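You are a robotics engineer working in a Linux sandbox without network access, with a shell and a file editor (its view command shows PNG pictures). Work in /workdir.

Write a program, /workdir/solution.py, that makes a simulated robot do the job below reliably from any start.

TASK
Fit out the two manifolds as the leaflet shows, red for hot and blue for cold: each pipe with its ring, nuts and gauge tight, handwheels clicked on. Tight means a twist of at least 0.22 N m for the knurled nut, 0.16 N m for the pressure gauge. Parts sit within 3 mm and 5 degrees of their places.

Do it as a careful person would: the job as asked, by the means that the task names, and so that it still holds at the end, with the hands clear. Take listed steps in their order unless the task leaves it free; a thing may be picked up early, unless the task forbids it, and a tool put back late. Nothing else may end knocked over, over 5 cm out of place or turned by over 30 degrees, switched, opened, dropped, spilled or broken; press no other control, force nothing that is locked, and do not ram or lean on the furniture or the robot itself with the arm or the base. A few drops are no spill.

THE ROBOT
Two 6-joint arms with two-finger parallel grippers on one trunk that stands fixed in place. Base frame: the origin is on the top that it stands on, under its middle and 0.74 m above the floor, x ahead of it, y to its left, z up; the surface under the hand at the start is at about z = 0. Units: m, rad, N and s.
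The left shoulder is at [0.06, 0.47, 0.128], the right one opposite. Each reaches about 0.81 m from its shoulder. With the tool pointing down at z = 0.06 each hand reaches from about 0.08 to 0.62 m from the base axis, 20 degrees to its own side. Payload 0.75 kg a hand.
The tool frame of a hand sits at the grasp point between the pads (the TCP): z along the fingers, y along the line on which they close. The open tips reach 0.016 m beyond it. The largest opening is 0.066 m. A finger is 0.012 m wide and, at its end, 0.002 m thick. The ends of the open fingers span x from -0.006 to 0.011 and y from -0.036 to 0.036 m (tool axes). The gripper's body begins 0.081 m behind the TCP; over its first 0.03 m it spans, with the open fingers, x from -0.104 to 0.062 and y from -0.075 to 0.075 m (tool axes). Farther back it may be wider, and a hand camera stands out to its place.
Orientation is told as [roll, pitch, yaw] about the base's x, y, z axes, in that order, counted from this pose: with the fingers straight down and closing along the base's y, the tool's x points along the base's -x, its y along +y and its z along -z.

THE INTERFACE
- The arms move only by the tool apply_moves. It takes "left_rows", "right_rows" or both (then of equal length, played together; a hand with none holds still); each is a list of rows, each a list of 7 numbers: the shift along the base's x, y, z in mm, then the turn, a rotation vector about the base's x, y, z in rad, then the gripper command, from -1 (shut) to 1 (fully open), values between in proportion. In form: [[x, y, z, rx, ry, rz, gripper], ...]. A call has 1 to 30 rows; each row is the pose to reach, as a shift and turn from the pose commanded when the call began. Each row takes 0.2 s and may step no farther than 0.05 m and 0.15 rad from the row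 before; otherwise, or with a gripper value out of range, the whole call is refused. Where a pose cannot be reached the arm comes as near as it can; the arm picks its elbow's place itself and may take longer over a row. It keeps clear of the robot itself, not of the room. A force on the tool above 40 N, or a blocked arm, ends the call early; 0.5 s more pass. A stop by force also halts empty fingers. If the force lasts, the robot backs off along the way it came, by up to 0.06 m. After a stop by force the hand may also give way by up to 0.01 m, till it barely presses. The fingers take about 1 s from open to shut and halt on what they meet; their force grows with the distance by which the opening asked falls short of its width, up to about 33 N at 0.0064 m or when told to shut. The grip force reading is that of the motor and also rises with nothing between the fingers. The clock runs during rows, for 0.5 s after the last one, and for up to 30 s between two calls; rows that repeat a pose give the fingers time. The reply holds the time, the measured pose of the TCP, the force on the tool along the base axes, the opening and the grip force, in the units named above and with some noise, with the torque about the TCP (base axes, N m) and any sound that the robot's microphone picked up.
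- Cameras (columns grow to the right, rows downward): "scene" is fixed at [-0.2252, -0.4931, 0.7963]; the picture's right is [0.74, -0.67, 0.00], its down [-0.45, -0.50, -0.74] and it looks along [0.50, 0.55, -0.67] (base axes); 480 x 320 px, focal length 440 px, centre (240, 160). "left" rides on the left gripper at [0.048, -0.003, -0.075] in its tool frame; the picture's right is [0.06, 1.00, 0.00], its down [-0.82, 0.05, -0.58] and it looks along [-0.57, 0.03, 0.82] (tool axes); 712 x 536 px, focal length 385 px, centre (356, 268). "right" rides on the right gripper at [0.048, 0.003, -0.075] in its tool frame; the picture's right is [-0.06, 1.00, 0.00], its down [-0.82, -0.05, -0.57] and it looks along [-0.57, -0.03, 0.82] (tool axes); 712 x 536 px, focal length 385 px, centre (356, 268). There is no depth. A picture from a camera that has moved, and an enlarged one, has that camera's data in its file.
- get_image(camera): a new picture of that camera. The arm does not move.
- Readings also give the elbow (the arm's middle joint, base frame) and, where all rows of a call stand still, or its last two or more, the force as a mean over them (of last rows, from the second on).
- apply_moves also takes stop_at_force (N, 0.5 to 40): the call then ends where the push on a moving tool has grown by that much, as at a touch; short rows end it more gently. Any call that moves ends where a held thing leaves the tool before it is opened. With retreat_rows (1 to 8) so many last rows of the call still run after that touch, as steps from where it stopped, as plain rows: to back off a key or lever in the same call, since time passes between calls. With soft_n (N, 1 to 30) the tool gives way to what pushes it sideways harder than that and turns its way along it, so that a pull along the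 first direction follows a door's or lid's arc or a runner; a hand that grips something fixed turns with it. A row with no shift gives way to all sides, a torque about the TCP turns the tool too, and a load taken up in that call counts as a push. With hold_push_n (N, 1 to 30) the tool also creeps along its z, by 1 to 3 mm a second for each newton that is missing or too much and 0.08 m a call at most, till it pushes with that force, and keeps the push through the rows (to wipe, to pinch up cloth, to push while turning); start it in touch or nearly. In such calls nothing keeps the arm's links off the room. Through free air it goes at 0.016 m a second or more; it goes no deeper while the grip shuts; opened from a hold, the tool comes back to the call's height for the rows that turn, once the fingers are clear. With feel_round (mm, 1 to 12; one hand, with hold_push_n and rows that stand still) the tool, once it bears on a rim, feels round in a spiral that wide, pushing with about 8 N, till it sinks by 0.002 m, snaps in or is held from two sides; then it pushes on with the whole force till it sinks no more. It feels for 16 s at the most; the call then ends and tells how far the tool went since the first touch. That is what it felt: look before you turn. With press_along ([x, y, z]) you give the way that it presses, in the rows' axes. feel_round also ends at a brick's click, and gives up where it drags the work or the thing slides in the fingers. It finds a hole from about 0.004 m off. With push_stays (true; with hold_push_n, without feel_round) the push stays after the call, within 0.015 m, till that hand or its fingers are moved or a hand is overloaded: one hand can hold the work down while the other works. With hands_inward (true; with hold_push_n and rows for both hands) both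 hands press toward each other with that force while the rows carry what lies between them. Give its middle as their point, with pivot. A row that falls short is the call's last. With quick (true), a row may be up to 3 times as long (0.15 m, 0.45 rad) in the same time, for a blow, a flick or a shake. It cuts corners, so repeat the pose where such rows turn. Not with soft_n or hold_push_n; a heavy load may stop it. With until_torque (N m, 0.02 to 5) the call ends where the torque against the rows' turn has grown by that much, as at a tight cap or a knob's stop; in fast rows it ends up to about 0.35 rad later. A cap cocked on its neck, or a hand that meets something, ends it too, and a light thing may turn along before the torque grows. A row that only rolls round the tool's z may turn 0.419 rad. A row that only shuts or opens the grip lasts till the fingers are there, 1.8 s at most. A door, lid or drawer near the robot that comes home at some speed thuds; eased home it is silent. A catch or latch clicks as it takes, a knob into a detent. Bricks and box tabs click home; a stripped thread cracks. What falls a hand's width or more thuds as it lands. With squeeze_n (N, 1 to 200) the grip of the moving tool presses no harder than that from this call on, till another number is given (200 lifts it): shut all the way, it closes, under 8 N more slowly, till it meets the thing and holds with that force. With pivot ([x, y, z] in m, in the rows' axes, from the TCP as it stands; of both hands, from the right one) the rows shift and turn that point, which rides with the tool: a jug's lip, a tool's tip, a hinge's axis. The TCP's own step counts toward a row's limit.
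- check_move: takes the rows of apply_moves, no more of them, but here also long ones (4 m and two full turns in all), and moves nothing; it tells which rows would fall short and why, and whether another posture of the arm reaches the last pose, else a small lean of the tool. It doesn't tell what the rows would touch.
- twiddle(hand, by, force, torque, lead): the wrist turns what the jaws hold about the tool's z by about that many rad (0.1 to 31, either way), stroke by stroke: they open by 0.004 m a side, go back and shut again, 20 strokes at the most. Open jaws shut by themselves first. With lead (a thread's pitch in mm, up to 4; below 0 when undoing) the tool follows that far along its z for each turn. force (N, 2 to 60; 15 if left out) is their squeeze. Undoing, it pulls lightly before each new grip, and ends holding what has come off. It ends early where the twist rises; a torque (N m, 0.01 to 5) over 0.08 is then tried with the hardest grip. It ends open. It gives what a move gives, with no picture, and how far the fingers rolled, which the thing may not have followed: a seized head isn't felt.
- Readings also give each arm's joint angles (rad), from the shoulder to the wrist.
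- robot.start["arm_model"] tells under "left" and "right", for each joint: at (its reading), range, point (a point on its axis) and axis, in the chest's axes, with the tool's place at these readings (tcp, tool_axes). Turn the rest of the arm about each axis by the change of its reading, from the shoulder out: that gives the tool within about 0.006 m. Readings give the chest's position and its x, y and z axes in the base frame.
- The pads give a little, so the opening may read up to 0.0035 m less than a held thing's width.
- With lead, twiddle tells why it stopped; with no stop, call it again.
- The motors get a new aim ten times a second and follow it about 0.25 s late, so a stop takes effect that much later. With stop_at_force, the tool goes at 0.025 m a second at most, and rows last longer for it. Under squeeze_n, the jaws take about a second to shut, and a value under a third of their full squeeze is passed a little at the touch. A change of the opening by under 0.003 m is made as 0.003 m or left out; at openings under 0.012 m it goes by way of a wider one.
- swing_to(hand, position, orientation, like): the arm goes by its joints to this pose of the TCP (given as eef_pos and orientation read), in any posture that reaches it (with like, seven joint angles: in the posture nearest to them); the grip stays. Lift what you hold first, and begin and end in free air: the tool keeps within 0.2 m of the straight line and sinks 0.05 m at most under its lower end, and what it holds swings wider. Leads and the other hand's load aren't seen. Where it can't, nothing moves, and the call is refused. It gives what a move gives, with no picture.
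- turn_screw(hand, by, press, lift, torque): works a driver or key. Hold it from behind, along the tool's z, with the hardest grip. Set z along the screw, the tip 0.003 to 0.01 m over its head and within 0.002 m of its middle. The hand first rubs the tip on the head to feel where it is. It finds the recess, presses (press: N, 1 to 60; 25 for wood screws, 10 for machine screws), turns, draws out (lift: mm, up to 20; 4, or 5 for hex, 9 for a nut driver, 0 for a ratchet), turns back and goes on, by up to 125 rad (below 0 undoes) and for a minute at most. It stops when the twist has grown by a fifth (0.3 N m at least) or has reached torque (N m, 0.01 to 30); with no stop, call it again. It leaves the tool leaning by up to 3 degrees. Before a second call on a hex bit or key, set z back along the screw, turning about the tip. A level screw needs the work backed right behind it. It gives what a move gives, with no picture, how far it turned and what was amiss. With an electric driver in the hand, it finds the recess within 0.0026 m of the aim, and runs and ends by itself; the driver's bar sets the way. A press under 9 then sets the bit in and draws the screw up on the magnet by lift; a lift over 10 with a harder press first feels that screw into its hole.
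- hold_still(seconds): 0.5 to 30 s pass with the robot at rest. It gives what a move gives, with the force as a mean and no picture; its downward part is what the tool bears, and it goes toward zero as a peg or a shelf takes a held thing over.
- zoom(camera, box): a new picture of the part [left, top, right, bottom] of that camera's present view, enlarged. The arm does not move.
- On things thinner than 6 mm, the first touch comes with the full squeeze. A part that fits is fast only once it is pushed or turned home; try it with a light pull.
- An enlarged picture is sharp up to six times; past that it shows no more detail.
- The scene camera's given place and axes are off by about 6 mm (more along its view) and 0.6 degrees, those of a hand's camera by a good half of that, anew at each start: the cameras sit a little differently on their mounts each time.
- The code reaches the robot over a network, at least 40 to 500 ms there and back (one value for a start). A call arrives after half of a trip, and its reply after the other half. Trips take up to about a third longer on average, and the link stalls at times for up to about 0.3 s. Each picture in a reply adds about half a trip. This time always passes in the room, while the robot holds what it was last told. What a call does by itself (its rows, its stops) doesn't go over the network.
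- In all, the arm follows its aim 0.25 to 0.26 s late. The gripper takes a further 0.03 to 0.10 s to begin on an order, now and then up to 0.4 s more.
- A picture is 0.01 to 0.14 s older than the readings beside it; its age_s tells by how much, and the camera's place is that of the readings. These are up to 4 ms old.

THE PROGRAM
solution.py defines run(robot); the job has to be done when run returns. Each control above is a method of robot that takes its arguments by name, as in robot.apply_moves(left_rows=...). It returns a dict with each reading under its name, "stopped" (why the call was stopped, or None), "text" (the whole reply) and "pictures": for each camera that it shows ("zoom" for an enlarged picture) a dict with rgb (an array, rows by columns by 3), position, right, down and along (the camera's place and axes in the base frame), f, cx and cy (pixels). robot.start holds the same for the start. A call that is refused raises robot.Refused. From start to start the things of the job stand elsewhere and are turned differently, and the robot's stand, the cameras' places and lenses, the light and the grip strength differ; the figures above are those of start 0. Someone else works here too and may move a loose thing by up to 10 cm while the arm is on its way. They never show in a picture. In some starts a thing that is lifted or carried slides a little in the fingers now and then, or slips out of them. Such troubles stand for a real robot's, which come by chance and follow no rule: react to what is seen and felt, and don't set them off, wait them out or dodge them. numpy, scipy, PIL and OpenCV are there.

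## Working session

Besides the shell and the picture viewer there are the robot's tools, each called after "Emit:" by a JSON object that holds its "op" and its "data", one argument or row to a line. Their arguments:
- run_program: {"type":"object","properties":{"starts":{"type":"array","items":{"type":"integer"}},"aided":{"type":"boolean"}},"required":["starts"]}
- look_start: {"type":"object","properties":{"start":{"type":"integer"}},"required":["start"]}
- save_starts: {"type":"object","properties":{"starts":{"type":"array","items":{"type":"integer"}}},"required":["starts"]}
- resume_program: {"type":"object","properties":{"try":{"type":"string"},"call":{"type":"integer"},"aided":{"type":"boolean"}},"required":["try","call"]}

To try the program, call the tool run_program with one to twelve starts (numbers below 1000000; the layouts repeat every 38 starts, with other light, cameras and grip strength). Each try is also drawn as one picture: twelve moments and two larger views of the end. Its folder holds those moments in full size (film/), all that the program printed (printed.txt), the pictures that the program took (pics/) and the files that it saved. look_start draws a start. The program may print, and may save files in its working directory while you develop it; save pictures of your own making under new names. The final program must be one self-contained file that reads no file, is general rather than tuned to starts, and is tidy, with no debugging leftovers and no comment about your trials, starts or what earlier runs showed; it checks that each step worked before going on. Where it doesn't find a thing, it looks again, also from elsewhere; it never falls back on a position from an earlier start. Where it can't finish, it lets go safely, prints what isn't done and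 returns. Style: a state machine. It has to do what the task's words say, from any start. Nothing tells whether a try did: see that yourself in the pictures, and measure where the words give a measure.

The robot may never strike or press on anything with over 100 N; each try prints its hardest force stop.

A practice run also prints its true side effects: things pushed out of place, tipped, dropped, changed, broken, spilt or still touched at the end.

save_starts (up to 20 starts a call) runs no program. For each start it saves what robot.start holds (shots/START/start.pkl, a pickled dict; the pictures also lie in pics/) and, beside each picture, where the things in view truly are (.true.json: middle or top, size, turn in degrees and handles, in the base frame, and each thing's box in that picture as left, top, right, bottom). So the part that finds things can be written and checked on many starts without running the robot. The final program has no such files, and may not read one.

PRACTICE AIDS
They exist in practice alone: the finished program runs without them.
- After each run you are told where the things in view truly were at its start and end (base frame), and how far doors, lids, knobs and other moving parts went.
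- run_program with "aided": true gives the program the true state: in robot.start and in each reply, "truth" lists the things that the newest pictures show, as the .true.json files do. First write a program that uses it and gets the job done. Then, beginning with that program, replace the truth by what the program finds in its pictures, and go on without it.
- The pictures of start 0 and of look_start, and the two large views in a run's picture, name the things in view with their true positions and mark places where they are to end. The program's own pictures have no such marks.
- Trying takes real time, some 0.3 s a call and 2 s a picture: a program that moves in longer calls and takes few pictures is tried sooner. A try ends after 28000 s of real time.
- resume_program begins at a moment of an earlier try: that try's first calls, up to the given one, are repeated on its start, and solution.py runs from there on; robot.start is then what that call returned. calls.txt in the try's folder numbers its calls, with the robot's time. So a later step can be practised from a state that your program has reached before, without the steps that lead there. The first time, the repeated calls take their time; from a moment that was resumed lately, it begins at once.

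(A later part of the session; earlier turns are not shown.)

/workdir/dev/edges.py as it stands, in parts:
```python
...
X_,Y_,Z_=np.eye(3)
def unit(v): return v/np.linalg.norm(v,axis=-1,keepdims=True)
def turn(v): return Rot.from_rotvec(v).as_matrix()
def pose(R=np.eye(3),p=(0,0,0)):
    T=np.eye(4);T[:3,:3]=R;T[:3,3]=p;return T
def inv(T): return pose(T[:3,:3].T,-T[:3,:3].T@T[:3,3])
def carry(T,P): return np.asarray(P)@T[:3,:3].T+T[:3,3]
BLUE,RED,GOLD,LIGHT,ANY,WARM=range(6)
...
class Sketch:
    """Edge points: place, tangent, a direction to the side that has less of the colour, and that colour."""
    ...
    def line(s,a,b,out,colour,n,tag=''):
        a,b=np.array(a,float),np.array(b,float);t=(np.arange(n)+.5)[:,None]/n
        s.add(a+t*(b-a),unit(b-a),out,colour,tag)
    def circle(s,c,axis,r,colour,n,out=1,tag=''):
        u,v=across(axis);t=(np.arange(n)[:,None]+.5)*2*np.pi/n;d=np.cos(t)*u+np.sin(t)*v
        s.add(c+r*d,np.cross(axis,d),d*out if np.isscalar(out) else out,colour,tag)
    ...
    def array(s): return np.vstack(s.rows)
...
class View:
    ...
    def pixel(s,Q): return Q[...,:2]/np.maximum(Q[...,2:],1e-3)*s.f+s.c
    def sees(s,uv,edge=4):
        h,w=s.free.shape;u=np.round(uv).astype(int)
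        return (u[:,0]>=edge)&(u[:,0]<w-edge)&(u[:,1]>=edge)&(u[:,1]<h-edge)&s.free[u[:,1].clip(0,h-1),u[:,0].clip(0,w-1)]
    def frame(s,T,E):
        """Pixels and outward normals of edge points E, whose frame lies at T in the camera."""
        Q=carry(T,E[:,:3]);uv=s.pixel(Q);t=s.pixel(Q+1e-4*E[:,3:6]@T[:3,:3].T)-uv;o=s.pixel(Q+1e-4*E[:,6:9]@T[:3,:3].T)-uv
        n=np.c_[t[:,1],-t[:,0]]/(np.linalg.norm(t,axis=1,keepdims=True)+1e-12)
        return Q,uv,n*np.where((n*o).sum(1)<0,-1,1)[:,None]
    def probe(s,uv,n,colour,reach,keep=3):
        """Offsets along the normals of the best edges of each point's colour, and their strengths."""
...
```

View /workdir/v/a.png

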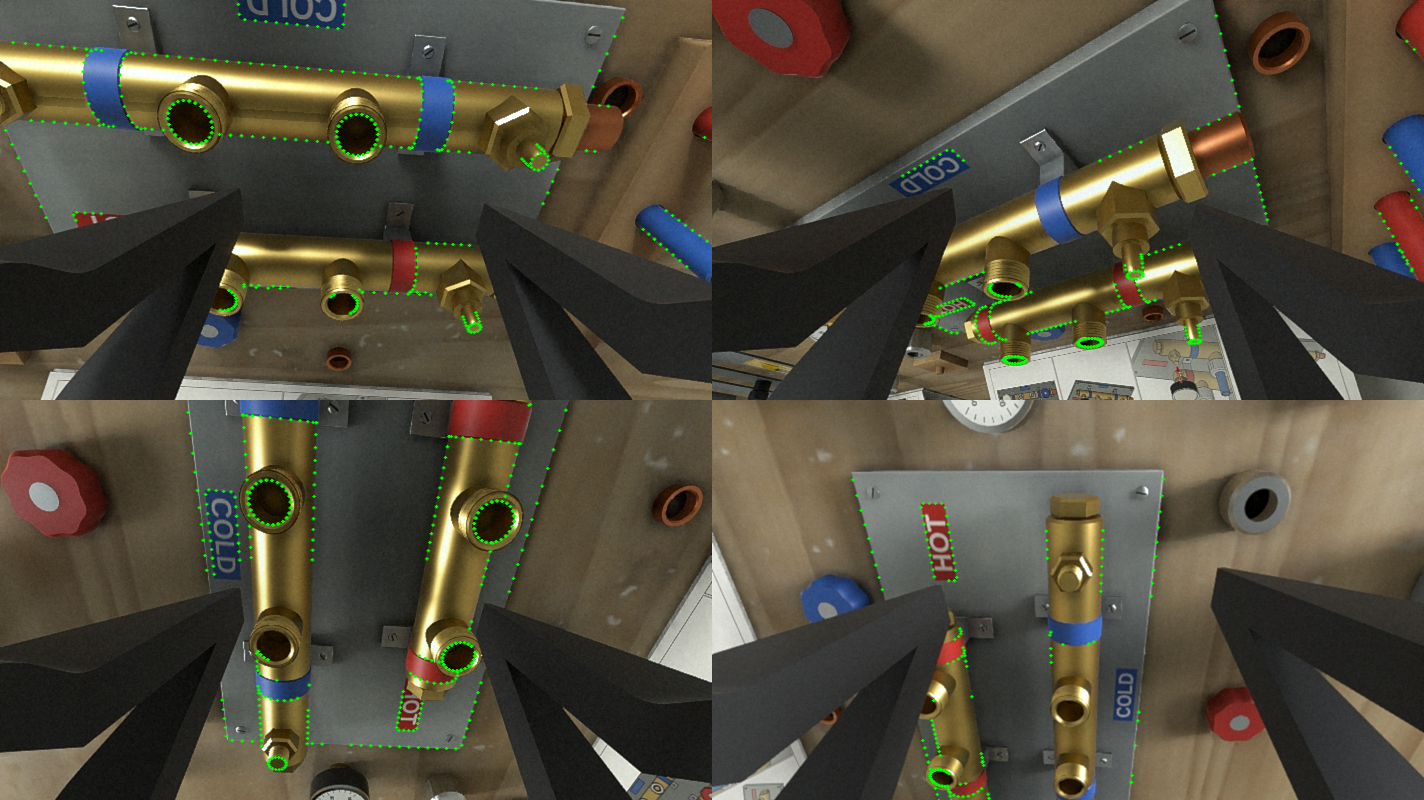

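```bash
cd /workdir
cat > dev/kin.py <<'E'
import pickle,sys;sys.path.insert(0,'dev')
from edges import *
from scipy.optimize import least_squares
D=pickle.load(open('runs/007_start0/data.pkl','rb'));L=D['log']
p,C=pickle.load(open('dev/geo.pkl','rb'))
def fk(m,q,frames=False):
    T=np.eye(4);out=[]
    for a,pt,q0,qi in zip(m['axis'],m['point'],m['at'],q):
        a=np.array(a);pt=np.array(pt)+[0,0,.128]
        out.append((carry(T,pt),T[:3,:3]@a))
        if np.any(a): R=turn(unit(a)*(qi-q0));T=T@pose(R,pt-R@pt)
    T=T@pose(Rot.from_matrix(np.array(m['tool_axes']).T).as_matrix(),np.array(m['tcp'])+[0,0,.128])
    return (T,out) if frames else T
def read(r,h): return pose(Rot.from_euler('xyz',r[h+'_orientation']).as_matrix()@np.diag([-1,1,-1]),r[h+'_eef_pos'])
def diff(A,B): return np.r_[(A[:3,3]-B[:3,3])*1000,np.degrees(Rot.from_matrix(A[:3,:3]@B[:3,:3].T).as_rotvec())]
np.set_printoptions(precision=2,suppress=True,linewidth=200)
if __name__=='__main__':
  for l,c in zip(L,C):
    h=l['hand'];Tr=read(l['r'],h);g=View(l['p']['pictures'][h]).given;M=inv(Tr)@g
    q=l['r'][h+'_joint angles']
    print(h[0],np.array(l['pos']),np.array(l['ori']),diff(fk(D['start']['arm_model'][h],q),Tr)[:3],M[:3,3]*1000,diff(c@inv(M),Tr))
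  h='left';m=D['start']['arm_model'][h];idx=[i for i,l in enumerate(L) if l['hand']==h]
  def res(x,mode):
    out=[]
    for i in idx:
        l=L[i];q=np.array(l['r'][h+'_joint angles']);Tr=read(l['r'],h);M=inv(Tr)@View(l['p']['pictures'][h]).given
        T0,fr=fk(m,q,True);dq=np.zeros(7);dq[[0,1,3,4,5,6]]=x[:6]
        w=fr[5][0];e=fr[3][0];s=fr[1][0]
        if mode>0:
            for j,k in ((1,12),(3,13),(5,14),(4,15)):
                pt,a=fr[j];com=[(w,1.),(T0[:3,3]*.4+w*.6,.8)]+([(e,1.)] if j==1 else [])
                dq[j]+=x[k]*sum(mm*np.cross(cc-pt,[0,0,-1])@a for cc,mm in com)
        T=fk(m,q+dq)@inv(T0)@Tr
        if mode>1: T=T@pose(np.eye(3),x[19:22]);T[:3,3]+=x[16:19]
        d=diff(T@M@pose(turn(x[9:12]),x[6:9]),C[i]);out.append(d*[1,1,1,3,3,3])
    return np.r_[np.ravel(out),x*1]
  for mode in (0,1,2):
    s=least_squares(res,np.zeros(22),args=(mode,),loss='soft_l1');r=res(s.x,mode)[:-22].reshape(-1,6)/[1,1,1,3,3,3]
    print(mode,np.degrees(s.x[:6]),s.x[6:9]*1000,np.degrees(s.x[9:12]),s.x[12:16],s.x[16:]*1000,'\n',r.std(0))
  print(r)
E
python3 dev/kin.py
```

```text
l [0.25 0.14 0.22] [0 0 0] [0.36 0.05 0.01] [ 48.68  -3.84 -75.62] [ 0.99 -2.84  1.79  1.74 -2.64  1.8 ]
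l [0.27 0.12 0.16] [0 0 0] [0.66 0.24 0.19] [ 48.41  -3.6  -75.32] [ 0.36 -2.49  1.7   1.76 -2.57  1.36]
l [0.27 0.04 0.16] [0 0 0] [0.5  0.19 0.86] [ 48.63  -3.54 -75.69] [-0.22 -3.11  0.64  1.54 -2.81  1.68]
l [0.27 0.2  0.16] [0 0 0] [0.06 0.25 0.  ] [ 48.67  -3.35 -75.25] [ 1.06 -1.59  2.48  1.95 -2.4   1.08]
l [0.36 0.14 0.16] [0 0 0] [ 0.26 -0.03  0.27] [ 48.59  -3.63 -75.39] [-0.26 -2.18  2.24  2.21 -2.3   1.5 ]
l [0.3  0.2  0.17] [ 0.   0.  -0.8] [-0.09 -0.14  0.39] [ 47.96  -3.86 -75.14] [ 0.28  1.52  2.84  2.52 -2.25  1.23]
l [0.3  0.2  0.17] [ 0.    0.   -1.57] [-0.13  0.15  0.38] [ 47.3   -3.63 -75.65] [ 2.43  3.87  2.73  2.8  -2.38  1.23]
l [0.3  0.1  0.17] [ 0.    0.   -1.57] [-0.28 -0.03 -0.21] [ 47.16  -3.79 -75.42] [ 2.19  3.03  1.89  2.45 -2.65  1.58]
l [0.38 0.15 0.17] [ 0.   0.  -2.3] [0.19 0.15 0.55] [ 46.92  -2.7  -75.42] [ 4.65  3.73  2.69  3.   -2.46  1.6 ]
l [0.38 0.12 0.2 ] [ 0.   0.  -3.1] [ 0.07 -0.08 -0.06] [ 47.24  -1.87 -75.16] [ 7.11  1.19  2.48  2.77 -2.82  2.04]
l [0.3 0.1 0.2] [0.  0.  0.8] [0.03 0.01 0.31] [ 48.98  -2.87 -75.53] [ 2.13 -5.01  1.31  1.7  -3.    1.76]
l [0.32 0.08 0.2 ] [0.   0.   1.57] [0.12 0.28 0.32] [ 48.53  -2.01 -75.4 ] [ 5.3  -5.2   1.52  1.76 -3.23  1.98]
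l [0.32 0.2  0.2 ] [0.   0.   1.57] [ 0.03  0.31 -0.41] [ 48.82  -2.06 -75.16] [ 6.13 -3.85  2.58  2.23 -2.86  1.47]
l [0.28 0.3  0.2 ] [0 0 0] [ 0.02  0.07 -0.  ] [ 48.84  -3.64 -75.23] [ 1.07 -0.14  3.3   2.51 -1.84  1.49]
l [0.3  0.14 0.25] [0.  0.5 0. ] [0.33 0.07 0.31] [ 48.98  -3.79 -74.98] [ 0.94 -3.5  -0.05  3.67 -2.15  2.09]
l [0.3  0.14 0.18] [ 0.   0.5 -1. ] [0.   0.16 0.03] [ 48.11  -3.87 -75.45] [ 1.15 -1.56  3.32  3.09 -3.45  1.66]
l [0.2  0.2  0.13] [ 0.  -0.4 -0.6] [-0.08 -0.32  0.46] [ 47.87  -3.86 -75.5 ] [-1.32 -1.33  2.29  0.68 -2.05  0.36]
l [0.25 0.25 0.14] [ 0.  -0.5 -1. ] [ 0.35 -0.03 -0.13] [ 47.64  -3.71 -74.89] [-2.43  3.76 -0.37  1.91 -0.97  0.3 ]
l [0.15 0.1  0.15] [0 0 0] [ 0.28  0.28 -0.15] [ 48.47  -3.39 -75.4 ] [ 0.94 -3.56  0.69  1.04 -2.95  1.14]
l [0.42 0.3  0.2 ] [ 0.  0. -2.] [ 0.11 -0.32 -0.25] [ 46.98  -3.12 -75.67] [ 2.78  5.25  4.37  3.47 -1.57  1.69]
l [0.25 0.45 0.2 ] [ 0.  0. -1.] [ 0.    0.14 -0.11] [ 47.72  -3.9  -75.29] [-1.26  7.08  5.17  3.36 -0.1   1.66]
l [0.3  0.3  0.25] [0 0 0] [ 0.27 -0.29 -0.04] [ 48.62  -3.87 -75.49] [ 0.55 -0.2   3.48  2.48 -1.71  1.98]
r [ 0.25 -0.1   0.22] [0.  0.  0.8] [-0.14 -0.06  0.05] [ 48.7    2.93 -75.25] [13.74  4.34 -7.87 -3.83 -5.73  3.08]
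r [ 0.25 -0.05  0.2 ] [0.   0.   1.57] [-0.26  0.2  -0.03] [ 48.42   3.65 -75.01] [10.    7.9  -8.86 -3.56 -5.97  2.98]
r [0.3  0.   0.16] [0.   0.   1.57] [-0.13  0.09 -0.29] [ 48.12   3.79 -75.5 ] [ 8.67  8.06 -9.12 -3.79 -5.66  2.57]
r [0.3  0.   0.16] [ 0.  -0.4  1.2] [ 0.66 -0.3  -0.42] [ 48.39   3.26 -75.47] [ 7.19  8.18 -8.58 -3.97 -6.06  4.2 ]
r [0.2  0.   0.16] [0.  0.  0.5] [ 0.25 -0.2   0.26] [ 48.88   2.69 -75.33] [12.43  3.66 -9.56 -2.98 -6.36  3.36]
r [ 0.36 -0.05  0.2 ] [0. 0. 2.] [ 0.03  0.03 -0.62] [ 48.24   3.44 -75.42] [ 5.89  9.1  -8.88 -4.27 -4.97  1.93]
r [ 0.4  -0.15  0.2 ] [0. 0. 2.] [-0.08 -0.18  0.35] [ 48.19   3.74 -75.14] [ 6.48  7.06 -6.86 -5.19 -4.3   3.08]
0 [ 1.24  0.63 -0.34 -3.49 -0.05 14.55] [ 8.66  0.52 -5.68] [ 0.32 -6.66  9.22] [0. 0. 0. 0.] [0. 0. 0. 0. 0. 0.] 
 [0.77 0.4  0.79 0.18 0.12 0.07]
1 [ 1.24  0.7   1.2  -3.49 -0.03 10.87] [ 5.39  0.15 -5.89] [ 0.31 -4.55  6.2 ] [-0.   -0.05  0.05 -0.18] [0. 0. 0. 0. 0. 0.] 
 [0.79 0.39 0.73 0.15 0.14 0.07]
2 [  0.94   0.16   2.7   -3.45   0.07 -24.12] [-132.9    -8.18   68.16] [  0.25  15.32 -22.22] [ 0.   -0.09  0.07 -0.1 ] [  0.02  -3.55  -1.29  36.42 106.51 -65.61] 
 [0.32 0.24 0.56 0.12 0.1  0.06]
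[[-0.1   0.17  0.66 -0.1  -0.09  0.04]
 [-0.21  0.01  0.13 -0.05 -0.05 -0.06]
 [-0.1  -0.23  0.67 -0.04 -0.03  0.  ]
 [-0.23 -0.17 -0.16  0.1   0.06 -0.06]
 [-0.1  -0.17 -0.35  0.04  0.08 -0.05]
 [ 0.42  0.14 -0.15  0.02  0.06 -0.05]
 [ 0.4   0.14  0.23 -0.04  0.09 -0.06]
 [ 0.05 -0.33  0.44 -0.14  0.01 -0.03]
 [-0.04 -0.15 -0.04 -0.05 -0.02  0.  ]
 [-0.23 -0.19 -0.1  -0.02  0.01  0.06]
 [ 0.71 -0.52  0.51  0.04  0.08  0.03]
 [ 0.27 -0.1   0.32  0.02  0.12  0.07]
 [ 0.09  0.07 -0.19 -0.01  0.14  0.04]
 [-0.03  0.37 -0.24  0.12 -0.01 -0.03]
 [ 0.01  0.52 -1.2   0.06  0.18  0.06]
 [-0.3   0.03 -0.27  0.   -0.12 -0.04]
 [-0.16 -0.03  0.41 -0.26 -0.08 -0.12]
 [-0.33 -0.27  0.13 -0.04  0.26 -0.04]
 [-0.02  0.07  1.19 -0.22 -0.   -0.08]
 [ 0.51  0.04 -1.15  0.1   0.21 -0.02]
 [-0.8   0.35 -0.68  0.28  0.04  0.05]
 [ 0.21  0.25 -0.37  0.21 -0.02  0.1 ]]
```

```bash
cd /workdir; cat > dev/fing.py <<'E'
import pickle,sys;sys.path.insert(0,'dev')
from edges import *
np.set_printoptions(precision=2,suppress=True,linewidth=200)
D=pickle.load(open('runs/007_start0/data.pkl','rb'))
def nominal(h):
    k=1 if h=='left' else -1
    r=np.array([.06*k,.998,0]);a=np.array([-.574,.0345*k,.818]);return pose(Rot.from_matrix(np.array([r,np.cross(a,r),a]).T).as_matrix(),[.048,-.003*k,-.0754])
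items=[];M=[]
for i in range(38):
    s=pickle.load(open(f'shots/{i}/start.pkl','rb'))
    for h in ('left','right'): items.append((View(s['pictures'][h]),s[h+'_grip_width'],len(M),1.));M.append(nominal(h))
N0=[m.copy() for m in M]
for r,p in D['sc']:
    if 'left' in p['pictures'] and r['left_grip_width']>.01: items.append((View(p['pictures']['left']),r['left_grip_width'],0,5.))
# A near tip (inner), B far tip, C far base, D outer tip, E shoulder
P=np.array([[.008,0,.016],[-.004,0,.016],[-.03,.002,-.04],[.008,.002,.016],[.022,.014,-.02]])
def model(P,w,eye):
    s=Sketch(eye)
    for k in (1,-1):
        Q=(P+[0,w/2,0])*[1,k,1]
        s.line(Q[0]+(Q[1]-Q[0])*.15,Q[0]+(Q[1]-Q[0])*.85,Y_*k,LIGHT,8,'tip');s.line(Q[1]+(Q[2]-Q[1])*.03,Q[2],Y_*k,LIGHT,30,'inner');s.line(Q[3]+(Q[4]-Q[3])*.04,Q[4],-X_,LIGHT,30,'outer')
    return s.array(),np.array(s.tags)
for reach in [22,22,18,15,12,10,8,6,4,3,3,2,2,2,2]:
    nk=15;H=np.zeros((nk+6*len(M),)*2);b=np.zeros(len(H));allr=[];allt=[]
    for v,w,i,wt in items:
        E,tags=model(P,w,X_);Q,uv,n=v.frame(inv(M[i]),E);m=v.sees(uv)
        off,st=v.probe(uv[m],n[m],E[m,9],reach);k=np.argmax(st*np.exp(-.5*(off/reach)**2),1);r=off[np.arange(len(k)),k];st=st[np.arange(len(k)),k]
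        ww=wt*(st>.05)*np.minimum(st/.2,1)/(1+(r/(reach*.3))**2);J=np.zeros((m.sum(),nk+6))
        for j in range(nk):
            d=np.zeros(15);d[j]=1e-5;J[:,j]=((v.pixel(carry(inv(M[i]),model(P+d.reshape(5,3),w,X_)[0][m,:3]))-uv[m])*n[m]).sum(1)/1e-5
        for j in range(6):
            d=np.zeros(6);d[j]=1e-5;J[:,nk+j]=((v.pixel(carry(inv(pose(turn(d[3:])@M[i][:3,:3],M[i][:3,3]+d[:3])),E[m,:3]))-uv[m])*n[m]).sum(1)/1e-5
        idx=np.r_[np.arange(nk),nk+6*i+np.arange(6)];H[np.ix_(idx,idx)]+=J.T@(J*ww[:,None]);b[idx]+=J.T@(ww*r);allr+=list(r[st>.05]);allt+=list(tags[m][st>.05])
    dev=np.array([np.r_[m[:3,3]-n[:3,3],Rot.from_matrix(m[:3,:3]@n[:3,:3].T).as_rotvec()] for m,n in zip(M,N0)])
    pw=np.tile([1/.002**2]*3+[1/.006**2]*3,len(M))*(.1 if reach<5 else 3);b[nk:]-=pw*dev.ravel()
    dx=np.linalg.solve(H+np.diag(np.r_[np.full(nk,1e6),pw]),b)
    P+=dx[:nk].reshape(5,3)
    for i in range(len(M)): d=dx[nk+6*i:nk+6*i+6];M[i]=pose(turn(d[3:])@M[i][:3,:3],M[i][:3,3]+d[:3])
    allr=np.array(allr);allt=np.array(allt);print(reach,{str(t):round(float(np.median(abs(allr[allt==t]))),2) for t in set(allt)})
print(P*1000);dev=dev*([1000]*3+[57.3]*3);print(dev[:10]);print(dev[::2].mean(0),dev[1::2].mean(0),dev.std(0))
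out=[]
for v,w,i,wt in (items[0],items[5],items[-1],items[-2]):
    E,_=model(P,w,X_);im=(255*(v.rgb/255)**.6).astype(np.uint8)
    for u in v.frame(inv(M[i]),E)[1]: cv2.circle(im,tuple(np.round(u*8).astype(int)),8,(0,255,0),-1,cv2.LINE_AA,3)
    out.append(im[150:])
cv2.imwrite('v/a.png',np.vstack([np.hstack(out[:2]),np.hstack(out[2:])])[...,::-1])
pickle.dump((P,M),open('dev/fing.pkl','wb'))
E
time python3 dev/fing.py
```

```text
22 {'tip': 5.7, 'inner': 10.66, 'outer': 9.5}
22 {'tip': 2.34, 'inner': 6.98, 'outer': 6.68}
18 {'tip': 1.68, 'inner': 4.49, 'outer': 6.38}
15 {'tip': 1.55, 'inner': 2.34, 'outer': 2.04}
12 {'tip': 1.35, 'inner': 1.03, 'outer': 1.38}
10 {'tip': 1.13, 'inner': 0.64, 'outer': 1.12}
8 {'tip': 0.79, 'inner': 0.43, 'outer': 0.83}
6 {'tip': 0.59, 'inner': 0.31, 'outer': 0.71}
4 {'tip': 0.47, 'inner': 0.27, 'outer': 0.6}
3 {'tip': 0.32, 'inner': 0.21, 'outer': 0.44}
3 {'tip': 0.26, 'inner': 0.17, 'outer': 0.44}
2 {'tip': 0.21, 'inner': 0.16, 'outer': 0.36}
2 {'tip': 0.17, 'inner': 0.14, 'outer': 0.33}
2 {'tip': 0.16, 'inner': 0.13, 'outer': 0.28}
2 {'tip': 0.14, 'inner': 0.11, 'outer': 0.2}
[[ 10.04  -0.1   18.  ]
 [ -1.92   0.04  18.43]
 [-23.93   6.07 -42.8 ]
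 [  4.62   4.06  26.96]
 [ 17.38  18.39 -24.99]]
[[  1.99  -1.44  -3.72   0.26   1.41  -0.2 ]
 [ -1.11   3.29  -4.49   1.08  -0.51   1.58]
 [ -0.76  -1.07   1.03   0.15  -0.04  -0.14]
 [ -0.36  -0.05   2.86  -0.13   0.03  -0.04]
 [ -1.38  -3.86 -19.59  -0.52   1.5   -0.4 ]
 [ -0.14  -3.25   4.42   0.16   0.27  -0.35]
 [  3.98  -1.16  -4.1    0.04   0.36   0.  ]
 [  0.09  -4.25  -0.93  -1.24  -0.01  -2.69]
 [  2.84  -2.66   0.25  -0.09   0.09   0.11]
 [  2.83  -5.27  -2.94  -1.08   0.11  -2.6 ]]
[-0.74 -2.16 -0.66 -0.45  0.01 -0.76] [ 0.13 -0.61  0.53 -0.09 -0.07 -0.26] [2.72 3.4  5.76 0.74 0.81 1.53]
real	0m5.888s
user	0m5.465s
sys	0m0.500s
```

View /workdir/v/a.png

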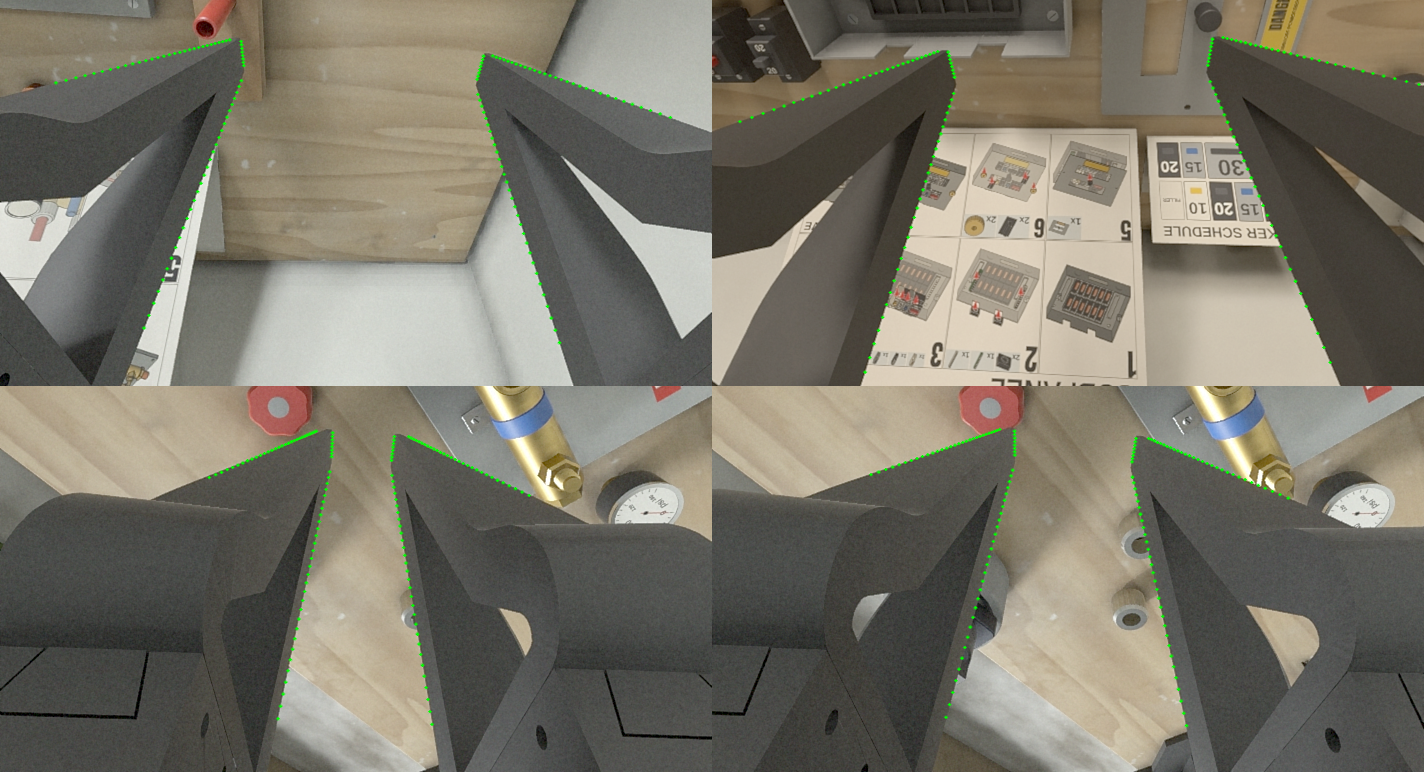

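```bash
cd /workdir; cat > /tmp/p.py <<'E'
s=open('dev/fing.py').read()
s=s.replace("P=np.array([[.008,0,.016],[-.004,0,.016],[-.03,.002,-.04],[.008,.002,.016],[.022,.014,-.02]])",
"P=np.array([[.00904,0,.0175],[-.00292,0,.018],[-.0249,.006,-.0428],[.0088,.0015,.0175],[.0164,.0178,-.023]])")
s=s.replace("for reach in [22,22,18,15,12,10,8,6,4,3,3,2,2,2,2]:","""g=np.arange(-7,7.1,.7)/1000;G=np.stack(np.meshgrid(g,g,g),-1).reshape(-1,3)
def coarse():
  for v,w,i,wt in items[:76]:
    E,_=model(P,w,X_);Q,uv,n=v.frame(inv(N0[i]),E);l=cv2.GaussianBlur(np.log(v.rgb.sum(2)+25),(0,0),1.5);gx,gy=cv2.Sobel(l,-1,1,0)/8,cv2.Sobel(l,-1,0,1)/8
    U=np.round(v.pixel(Q[None]-(G@N0[i][:3,:3])[:,None])).astype(int);x,y=U[...,0].clip(0,711),U[...,1].clip(0,535)
    sc=np.clip(gx[y,x]*n[:,0]+gy[y,x]*n[:,1],-.05,.1).sum(1);M[i]=pose(N0[i][:3,:3],N0[i][:3,3]+G[sc.argmax()])
for reach in [-1,6,5,4,3,3,-1,6,5,4,3,3,-1,6,5,4,3,3,2,2,2,2,2,2]:
    if reach<0: coarse();continue""")
s=s.replace("s.line(Q[0]+(Q[1]-Q[0])*.15,Q[0]+(Q[1]-Q[0])*.85,Y_*k,LIGHT,8,'tip')","s.line(Q[0]+(Q[1]-Q[0])*.15,Q[0]+(Q[1]-Q[0])*.85,Y_*k,LIGHT,8,'tip')").replace("Y_*k,LIGHT","Y_*k,LIGHT")
s=s.replace("(.1 if reach<5 else 3)",".3").replace("allr=[];allt=[]","allr=[];allt=[];RR=[]").replace("allt+=list(tags[m][st>.05])","allt+=list(tags[m][st>.05]);z=np.full(len(m),np.nan);z[m]=np.where(st>.1,r,np.nan);RR.append(z)")
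s=s.replace("    allr=np.array(allr);allt=np.array(allt);print(reach,{str(t):round(float(np.median(abs(allr[allt==t]))),2) for t in set(allt)})","allr=np.array(allr);allt=np.array(allt);print(reach,{str(t):round(float(np.median(abs(allr[allt==t]))),2) for t in set(allt)});print(np.nanmedian(RR,0))")
open('dev/fing.py','w').write(s)
E
python3 /tmp/p.py; python3 dev/fing.py
```

```text
2 {'inner': 0.14, 'outer': 0.36, 'tip': 0.14}
[ 0.05  0.03  0.02  0.01 -0.03 -0.04 -0.06 -0.03 -1.5   0.25 -0.84 -0.02 -0.03  0.04 -0.03 -0.01  0.01 -0.01  0.02  0.05 -0.01 -0.06 -0.02 -0.01 -0.08 -0.03 -0.04 -0.01 -0.03 -0.02 -0.03  0.02  0.02
 -0.02  0.04  0.05  0.03  0.05  0.36  0.04 -0.65  0.23 -0.06 -0.08 -0.16 -0.12 -0.04 -0.07 -0.02 -0.14 -0.06 -0.13 -0.13 -0.06 -0.08 -0.02 -0.07 -0.04 -0.04  0.01 -0.04 -0.03  0.03  0.1   0.15  0.12
  0.19  0.2  -0.05 -0.03 -0.02  0.    0.03  0.04  0.04  0.05 -0.6   0.18  1.96  0.07  0.13 -0.05 -0.25 -0.14 -0.09 -0.01  0.03  0.    0.03  0.    0.    0.06  0.02  0.15  0.04  0.07 -0.    0.24  0.06
 -0.03 -0.02 -0.22  0.12  0.14  0.13 -0.23  0.81  0.26  0.49  0.13 -0.26 -0.29 -0.44 -0.5  -0.14 -0.07 -0.13  0.08  0.19  0.03 -0.08  0.19  0.02  0.2   0.06  0.25 -0.26 -0.    0.   -0.11 -0.14 -0.07
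  0.04 -0.16 -0.05 -0.14]
[[  8.78  -3.18  15.75]
 [  9.16  -3.12  15.79]
 [-14.29   3.34 -47.13]
 [ 16.03   0.34  18.65]
 [ 24.97  16.32 -21.89]]
[[ 7.76 -1.66 -1.95  1.18  0.54  2.67]
 [ 0.05  6.75 -1.38 -0.24 -0.06 -0.08]
 [ 0.25 -3.87 -0.51 -0.44 -0.15  0.61]
 [ 4.04  5.5  -2.69 -0.05  0.01 -0.24]
 [-6.09 -0.12 -2.16  0.07 -0.12 -0.19]
 [ 3.45  5.01 -0.73 -0.32  0.05  0.22]
 [-5.02  2.12 -1.84 -0.15 -0.16 -0.04]
 [ 0.9   5.9  -0.3  -0.05 -0.13 -0.24]
 [-0.02 -0.17  0.08  0.02  0.04 -0.01]
 [ 6.19  4.92  4.97  0.41  0.15 -1.31]]
[-2.31  0.93  0.23 -0.08 -0.02  0.03] [ 2.26  3.88 -0.2  -0.08  0.02 -0.12] [4.33 3.69 2.78 0.26 0.19 0.42]
```

```bash
cd /workdir; sed -i 's/sc=np.clip(gx\[y,x\]\*n\[:,0\]+gy\[y,x\]\*n\[:,1\],-.05,.1)/sc=np.clip(-gx[y,x]*n[:,0]-gy[y,x]*n[:,1],-.05,.1)/' dev/fing.py; python3 dev/fing.py
```

```text
2 {'outer': 0.09, 'inner': 0.08, 'tip': 0.1}
[ 0.02  0.   -0.    0.03  0.01  0.02 -0.02  0.03  0.    0.01 -0.01 -0.02 -0.01 -0.01 -0.02 -0.01 -0.03 -0.01 -0.01 -0.   -0.03 -0.   -0.01 -0.01 -0.04 -0.03 -0.01  0.    0.04  0.    0.04  0.02  0.02
  0.02  0.02  0.02  0.01  0.01 -0.   -0.03 -0.02 -0.04 -0.02 -0.01 -0.01  0.   -0.01 -0.01 -0.02 -0.02 -0.03 -0.01 -0.02 -0.01  0.01  0.    0.01 -0.   -0.01  0.01 -0.    0.   -0.01 -0.01  0.02 -0.
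 -0.02  0.01  0.    0.02  0.03 -0.01 -0.01 -0.   -0.01  0.   -0.01 -0.02 -0.04 -0.05 -0.02 -0.03 -0.03 -0.04  0.02  0.04  0.08  0.07  0.05  0.04  0.06  0.05  0.04  0.04  0.06  0.08  0.07  0.06  0.02
  0.02 -0.02 -0.01 -0.04 -0.04 -0.02 -0.04  0.04  0.07  0.11  0.08  0.1   0.07  0.01  0.08  0.08  0.04  0.04  0.02  0.02 -0.   -0.02 -0.   -0.01 -0.04  0.01  0.   -0.   -0.01  0.01  0.    0.   -0.02
  0.02  0.02  0.04  0.03]
[[  9.    -0.03  15.56]
 [ -1.48  -0.09  15.54]
 [-23.12   6.01 -43.45]
 [  7.84   1.64  17.37]
 [ 15.97  18.78 -22.67]]
[[ 3.24 -1.71 -5.31  0.13  0.46 -0.27]
 [-4.55 -2.4   3.61  0.28 -0.06  0.33]
 [-0.56 -1.24 -1.57  0.07 -0.   -0.2 ]
 [-0.02  0.13  0.39 -0.05 -0.06  0.03]
 [ 3.61 -2.68 -2.95 -0.56  0.03  0.29]
 [ 0.23 -3.22  1.98  0.17  0.13 -0.33]
 [ 4.5  -1.39 -6.4  -0.05  0.1  -0.07]
 [ 0.82  1.   -0.39 -0.08 -0.15  0.16]
 [ 3.24 -2.74 -2.16 -0.14 -0.06  0.09]
 [ 3.69  0.17 -2.61  0.11 -0.12  0.24]]
[ 0.06 -0.81 -0.55 -0.15 -0.03 -0.08] [-0.06  0.07  0.55  0.16  0.03  0.13] [2.81 1.85 3.42 0.26 0.21 0.24]
```

```bash
cd /workdir
cat > dev/k.py <<'E'
from edges import *
DOWN=np.diag([-1.,1,-1])
def Rz(a): c,s=np.cos(a),np.sin(a);return np.array([[c,-s,0],[s,c,0],[0,0,1]])
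def Ry(a): c,s=np.cos(a),np.sin(a);return np.array([[c,0,s],[0,1,0],[-s,0,c]])
def wrap(a): return (a+np.pi)%(2*np.pi)-np.pi
def rotvec(R): return Rot.from_matrix(R).as_rotvec()
class Kin:
    def __init__(s,start,side):
        m=start['arm_model'][side];s.side=side;P=np.array(m['point'])+start['chest position'];q=m['at']
        s.mirror=np.array([1,1,1,1,1,1.]);s.mirror[[0,3,5]]=np.sign(m['axis'][0][2])
        s.shoulder=P[1];up=P[3]-P[1];s.upper=np.linalg.norm(up);s.fore=np.linalg.norm(P[5]-P[3]);s.hand=np.linalg.norm(np.array(m['tcp'])+start['chest position']-P[5])
        s.bend=np.arctan2(up@Rz(q[0]*s.mirror[0])[:,0],up[2])-q[1]
    def fk(s,q):
        H=Rz(q[0]);F=H@Ry(q[1]+q[2]);R=F@Rz(q[3])@Ry(q[4])@Rz(q[5])
        return pose(R,s.shoulder+s.upper*(H@Ry(q[1]+s.bend))[:,2]+s.fore*F[:,2]+s.hand*R[:,2])
    def ik(s,T):
        w=T[:3,3]-s.hand*T[:3,2]-s.shoulder;d=np.linalg.norm(w);c=(d*d-s.upper**2-s.fore**2)/(2*s.upper*s.fore)
        if abs(c)>1: return None
        e=np.arccos(c);a=np.arctan2(np.hypot(w[0],w[1]),w[2])-np.arctan2(s.fore*np.sin(e),s.upper+s.fore*c);h=np.arctan2(w[1],w[0])
        W=(Rz(h)@Ry(a+e)).T@T[:3,:3]
        return np.array([h,a-s.bend,e+s.bend,np.arctan2(W[1,2],W[0,2]),np.arccos(np.clip(W[2,2],-1,1)),np.arctan2(W[2,1],-W[2,0])])
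    def read(s,r): return pose(Rot.from_euler('xyz',r[s.side+'_orientation']).as_matrix()@DOWN,r[s.side+'_eef_pos'])
def tool(p,ori): return pose(Rot.from_euler('xyz',ori).as_matrix()@DOWN,p)
class Drv:
    def __init__(s,robot,side): s.robot=robot;s.side=side;s.k=Kin(robot.start,side);s.cmd=None;s.g=1;s.log=[]
    def swing(s,p,ori):
        r=s.robot.swing_to(hand=s.side,position=list(map(float,p)),orientation=list(map(float,ori)));s.cmd=tool(p,ori);s.note(r,'swing');return r
    def note(s,r,tag): s.r=r;s.q=s.k.ik(s.k.read(r));s.log.append((tag,s.k.ik(s.cmd),s.q,r))
    def rows(s,Ts,tag='',**kw):
        rows=[[*((T[:3,3]-s.cmd[:3,3])*1000),*rotvec(T[:3,:3]@s.cmd[:3,:3].T),s.g] for T in Ts]
        r=s.robot.apply_moves(**{s.side+'_rows':[list(map(float,x)) for x in rows]},**kw);s.cmd=Ts[-1];s.note(r,tag);return r
    def joints(s,qs,tag='',**kw): return s.rows([s.k.fk(q) for q in qs],tag,**kw)
E
cat > solution.py <<'E'
import sys;sys.path.insert(0,'/workdir/dev')
from k import *
import pickle
def run(robot):
    y0=[t['centre'][1] for t in robot.start['truth'] if t['name']=='pipe stub'][0]
    d=Drv(robot,'left');pics=[]
    def pic(): pics.append((len(d.log)-1,robot.get_image(camera='left')['pictures']['left']))
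    for P,ori in (((.30,y0-.2,.17),(0,0,0)),((.27,y0-.32,.15),(0,0,-.5))):
        d.swing(P,ori);q0=d.k.ik(d.cmd);q=q0.copy();pic()
        st=np.array([.003,.004,.006,.004,.004,.004])
        for n,sg in ((7,1),(12,-1),(8,1)):
            for i in range(n):
                q=q+sg*st;d.joints([q],'stair')
                if i%3==2: pic()
        d.note(robot.hold_still(seconds=3),'hold');d.note(robot.hold_still(seconds=10),'hold');pic()
        amp=np.array([.015,.025,.04,.02,.02,.02])
        for k,(n,rep) in enumerate(((6,1),(6,1),(10,1),(10,1),(6,2),(6,2),(14,2),(14,2))):
            sg=(-1)**k
            d.joints([q0+sg*amp*(-1)**i*(1-i/n) for i in range(n+1) for _ in range(rep)],f'dither{n}x{rep}')
            if k>5: pic()
    pickle.dump(dict(log=d.log,pics=pics,start=robot.start),open('data.pkl','wb'))
E
```

```text
(no output)
```

Emit:
{"op": "run_program", "data": {
  "starts": [0,5],
  "aided": true
}}

```text
start 0: the program crashed; ended at 47 s after 41 calls; force stops 0; side effects: none; picture: runs/008_start0/film.png
truly, at the start (base frame, m): pipe stub middle [0.265, 0.315, 0.044], turned -90.0 degrees; copper ring middle [0.214, 0.367, 0.005], turned -176.0 degrees; pipe stub middle [0.385, 0.315, 0.044], turned -90.0 degrees; copper ring middle [0.262, 0.271, 0.005], turned -174.0 degrees; pipe stub middle [0.445, 0.315, 0.044], turned -90.0 degrees; copper ring middle [0.099, 0.284, 0.005], turned 104.0 degrees; pipe stub middle [0.325, 0.315, 0.044], turned -90.0 degrees; copper ring middle [0.499, 0.126, 0.005], turned -166.0 degrees; knurled nut middle [0.114, -0.122, 0.013], turned -5.0 degrees; knurled nut middle [0.409, -0.127, 0.013], turned -133.0 degrees; knurled nut middle [0.167, -0.053, 0.013], turned -20.0 degrees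; knurled nut middle [0.494, -0.293, 0.013], turned 101.0 degrees; valve handwheel middle [0.143, 0.104, 0.01], turned 97.0 degrees; valve handwheel middle [0.451, 0.021, 0.01], turned -101.0 degrees; pressure gauge middle [0.312, -0.114, 0.019], turned 99.0 degrees; subpanel cover middle [0.403, -0.46, 0.016], turned -180.0 degrees
truly, at the end (base frame, m): pipe stub middle [0.265, 0.315, 0.044], turned -90.0 degrees; copper ring middle [0.214, 0.367, 0.005], turned -176.0 degrees; pipe stub middle [0.385, 0.315, 0.044], turned -90.0 degrees; copper ring middle [0.262, 0.271, 0.005], turned -174.0 degrees; pipe stub middle [0.445, 0.315, 0.044], turned -90.0 degrees; copper ring middle [0.099, 0.284, 0.005], turned 104.0 degrees; pipe stub middle [0.325, 0.315, 0.044], turned -90.0 degrees; copper ring middle [0.499, 0.126, 0.005], turned -166.0 degrees; knurled nut middle [0.114, -0.122, 0.013], turned -5.0 degrees; knurled nut middle [0.409, -0.127, 0.013], turned -133.0 degrees; knurled nut middle [0.167, -0.053, 0.013], turned -20.0 degrees; knurled nut middle [0.494, -0.293, 0.013], turned 101.0 degrees; valve handwheel middle [0.143, 0.104, 0.01], turned 97.0 degrees; valve handwheel middle [0.451, 0.021, 0.01], turned -101.0 degrees; pressure gauge middle [0.312, -0.114, 0.019], turned 99.0 degrees; leaflet middle [0.634, 0.071, 0.133], turned -93.0 degrees
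Traceback (most recent call last):
  File "solution.py", line 19, in run
    d.joints([q0+sg*amp*(-1)**i*(1-i/n) for i in range(n+1) for _ in range(rep)],f'dither{n}x{rep}')
    ~~~~~~~~^^^^^^^^^^^^^^^^^^^^^^^^^^^^^^^^^^^^^^^^^^^^^^^^^^^^^^^^^^^^^^^^^^^^^^^^^^^^^^^^^^^^^^^^
  File "/workdir/dev/k.py", line 32, in joints
    def joints(s,qs,tag='',**kw): return s.rows([s.k.fk(q) for q in qs],tag,**kw)
                                         ~~~~~~^^^^^^^^^^^^^^^^^^^^^^^^^^^^^^^^^^
  File "/workdir/dev/k.py", line 31, in rows
    r=s.robot.apply_moves(**{s.side+'_rows':[list(map(float,x)) for x in rows]},**kw);s.cmd=Ts[-1];s.note(r,tag);return r
Refused: row 2 steps farther than a row can; nothing moved

start 5: the program crashed; ended at 38 s after 41 calls; force stops 0; side effects: none; picture: runs/008_start5/film.png
truly, at the start (base frame, m): pipe stub middle [0.265, 0.465, 0.044], turned -90.0 degrees; copper ring middle [0.612, 0.457, 0.005], turned 78.0 degrees; pipe stub middle [0.385, 0.465, 0.044], turned -90.0 degrees; copper ring middle [0.477, 0.343, 0.005], turned -64.0 degrees; pipe stub middle [0.445, 0.465, 0.044], turned -90.0 degrees; copper ring middle [0.309, 0.591, 0.005], turned 80.0 degrees; pipe stub middle [0.325, 0.465, 0.044], turned -90.0 degrees; copper ring middle [0.348, 0.637, 0.005], turned -135.0 degrees; knurled nut middle [0.288, 0.033, 0.013], turned -104.0 degrees; knurled nut middle [0.095, -0.035, 0.013], turned -66.0 degrees; knurled nut middle [0.577, -0.082, 0.013], turned 0.0 degrees; knurled nut middle [0.142, 0.17, 0.013], turned 178.0 degrees; valve handwheel middle [0.065, 0.102, 0.01], turned -104.0 degrees; valve handwheel middle [0.287, -0.08, 0.01], turned -30.0 degrees; pressure gauge middle [0.433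, -0.127, 0.019], turned 7.0 degrees; subpanel cover middle [0.403, -0.31, 0.016], turned -180.0 degrees
truly, at the end (base frame, m): pipe stub middle [0.265, 0.465, 0.044], turned -90.0 degrees; copper ring middle [0.612, 0.457, 0.005], turned 78.0 degrees; copper ring middle [0.477, 0.343, 0.005], turned -64.0 degrees; pipe stub middle [0.445, 0.465, 0.044], turned -90.0 degrees; pipe stub middle [0.325, 0.465, 0.044], turned -90.0 degrees; knurled nut middle [0.288, 0.033, 0.013], turned -104.0 degrees; knurled nut middle [0.095, -0.035, 0.013], turned -66.0 degrees; knurled nut middle [0.577, -0.082, 0.013], turned 0.0 degrees; knurled nut middle [0.142, 0.17, 0.013], turned 178.0 degrees; valve handwheel middle [0.065, 0.102, 0.01], turned -104.0 degrees; valve handwheel middle [0.287, -0.08, 0.01], turned -30.0 degrees; pressure gauge middle [0.433, -0.127, 0.019], turned 7.0 degrees; leaflet middle [0.647, 0.199, 0.133], turned -91.0 degrees; subpanel cover middle [0.403, -0.31, 0.016], turned -180.0 degrees; cable entry middle [0.225, -0.26, 0.017], turned -90.0 degrees; cable entry middle [0.225, -0.19, 0.017], turned -90.0 degrees
Traceback (most recent call last):
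  File "solution.py", line 19, in run
    d.joints([q0+sg*amp*(-1)**i*(1-i/n) for i in range(n+1) for _ in range(rep)],f'dither{n}x{rep}')
    ~~~~~~~~^^^^^^^^^^^^^^^^^^^^^^^^^^^^^^^^^^^^^^^^^^^^^^^^^^^^^^^^^^^^^^^^^^^^^^^^^^^^^^^^^^^^^^^^
  File "/workdir/dev/k.py", line 32, in joints
    def joints(s,qs,tag='',**kw): return s.rows([s.k.fk(q) for q in qs],tag,**kw)
                                         ~~~~~~^^^^^^^^^^^^^^^^^^^^^^^^^^^^^^^^^^
  File "/workdir/dev/k.py", line 31, in rows
    r=s.robot.apply_moves(**{s.side+'_rows':[list(map(float,x)) for x in rows]},**kw);s.cmd=Ts[-1];s.note(r,tag);return r
Refused: row 2 steps farther than a row can; nothing moved
```

```bash
cd /workdir; ls runs; cat > /tmp/a.py <<'E'
import pickle,glob,numpy as np
np.set_printoptions(precision=1,suppress=True,linewidth=200,formatter={'float':lambda x:f'{x:6.1f}'})
A,B=[pickle.load(open(f,'rb')) for f in sorted(glob.glob('runs/*/data.pkl'))[-2:]]
for a,b in zip(A['log'],B['log']):
    if a[0]=='swing': qa,qb=a[1],b[1];print(qa*57.3,qb*57.3)
    print(f'{a[0]:11s}',f'{(a[1]-qa)[1]*1000:4.0f}',(a[2]-a[1])*1000,(b[2]-b[1])*1000)
E
python3 /tmp/a.py
```

```text
002_start1
004_start0
005_start0
006_start0
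007_start0
008_start0
008_start5Traceback (most recent call last):
  File "/tmp/a.py", line 3, in <module>
    A,B=[pickle.load(open(f,'rb')) for f in sorted(glob.glob('runs/*/data.pkl'))[-2:]]
    ^^^
ValueError: not enough values to unpack (expected 2, got 1)
```

```bash
cd /workdir; sed -i 's/amp=np.array(\[.015,.025,.04,.02,.02,.02\])/amp=np.array([.012,.018,.035,.015,-.015,.015])/' solution.py
```

```text
(no output)
```

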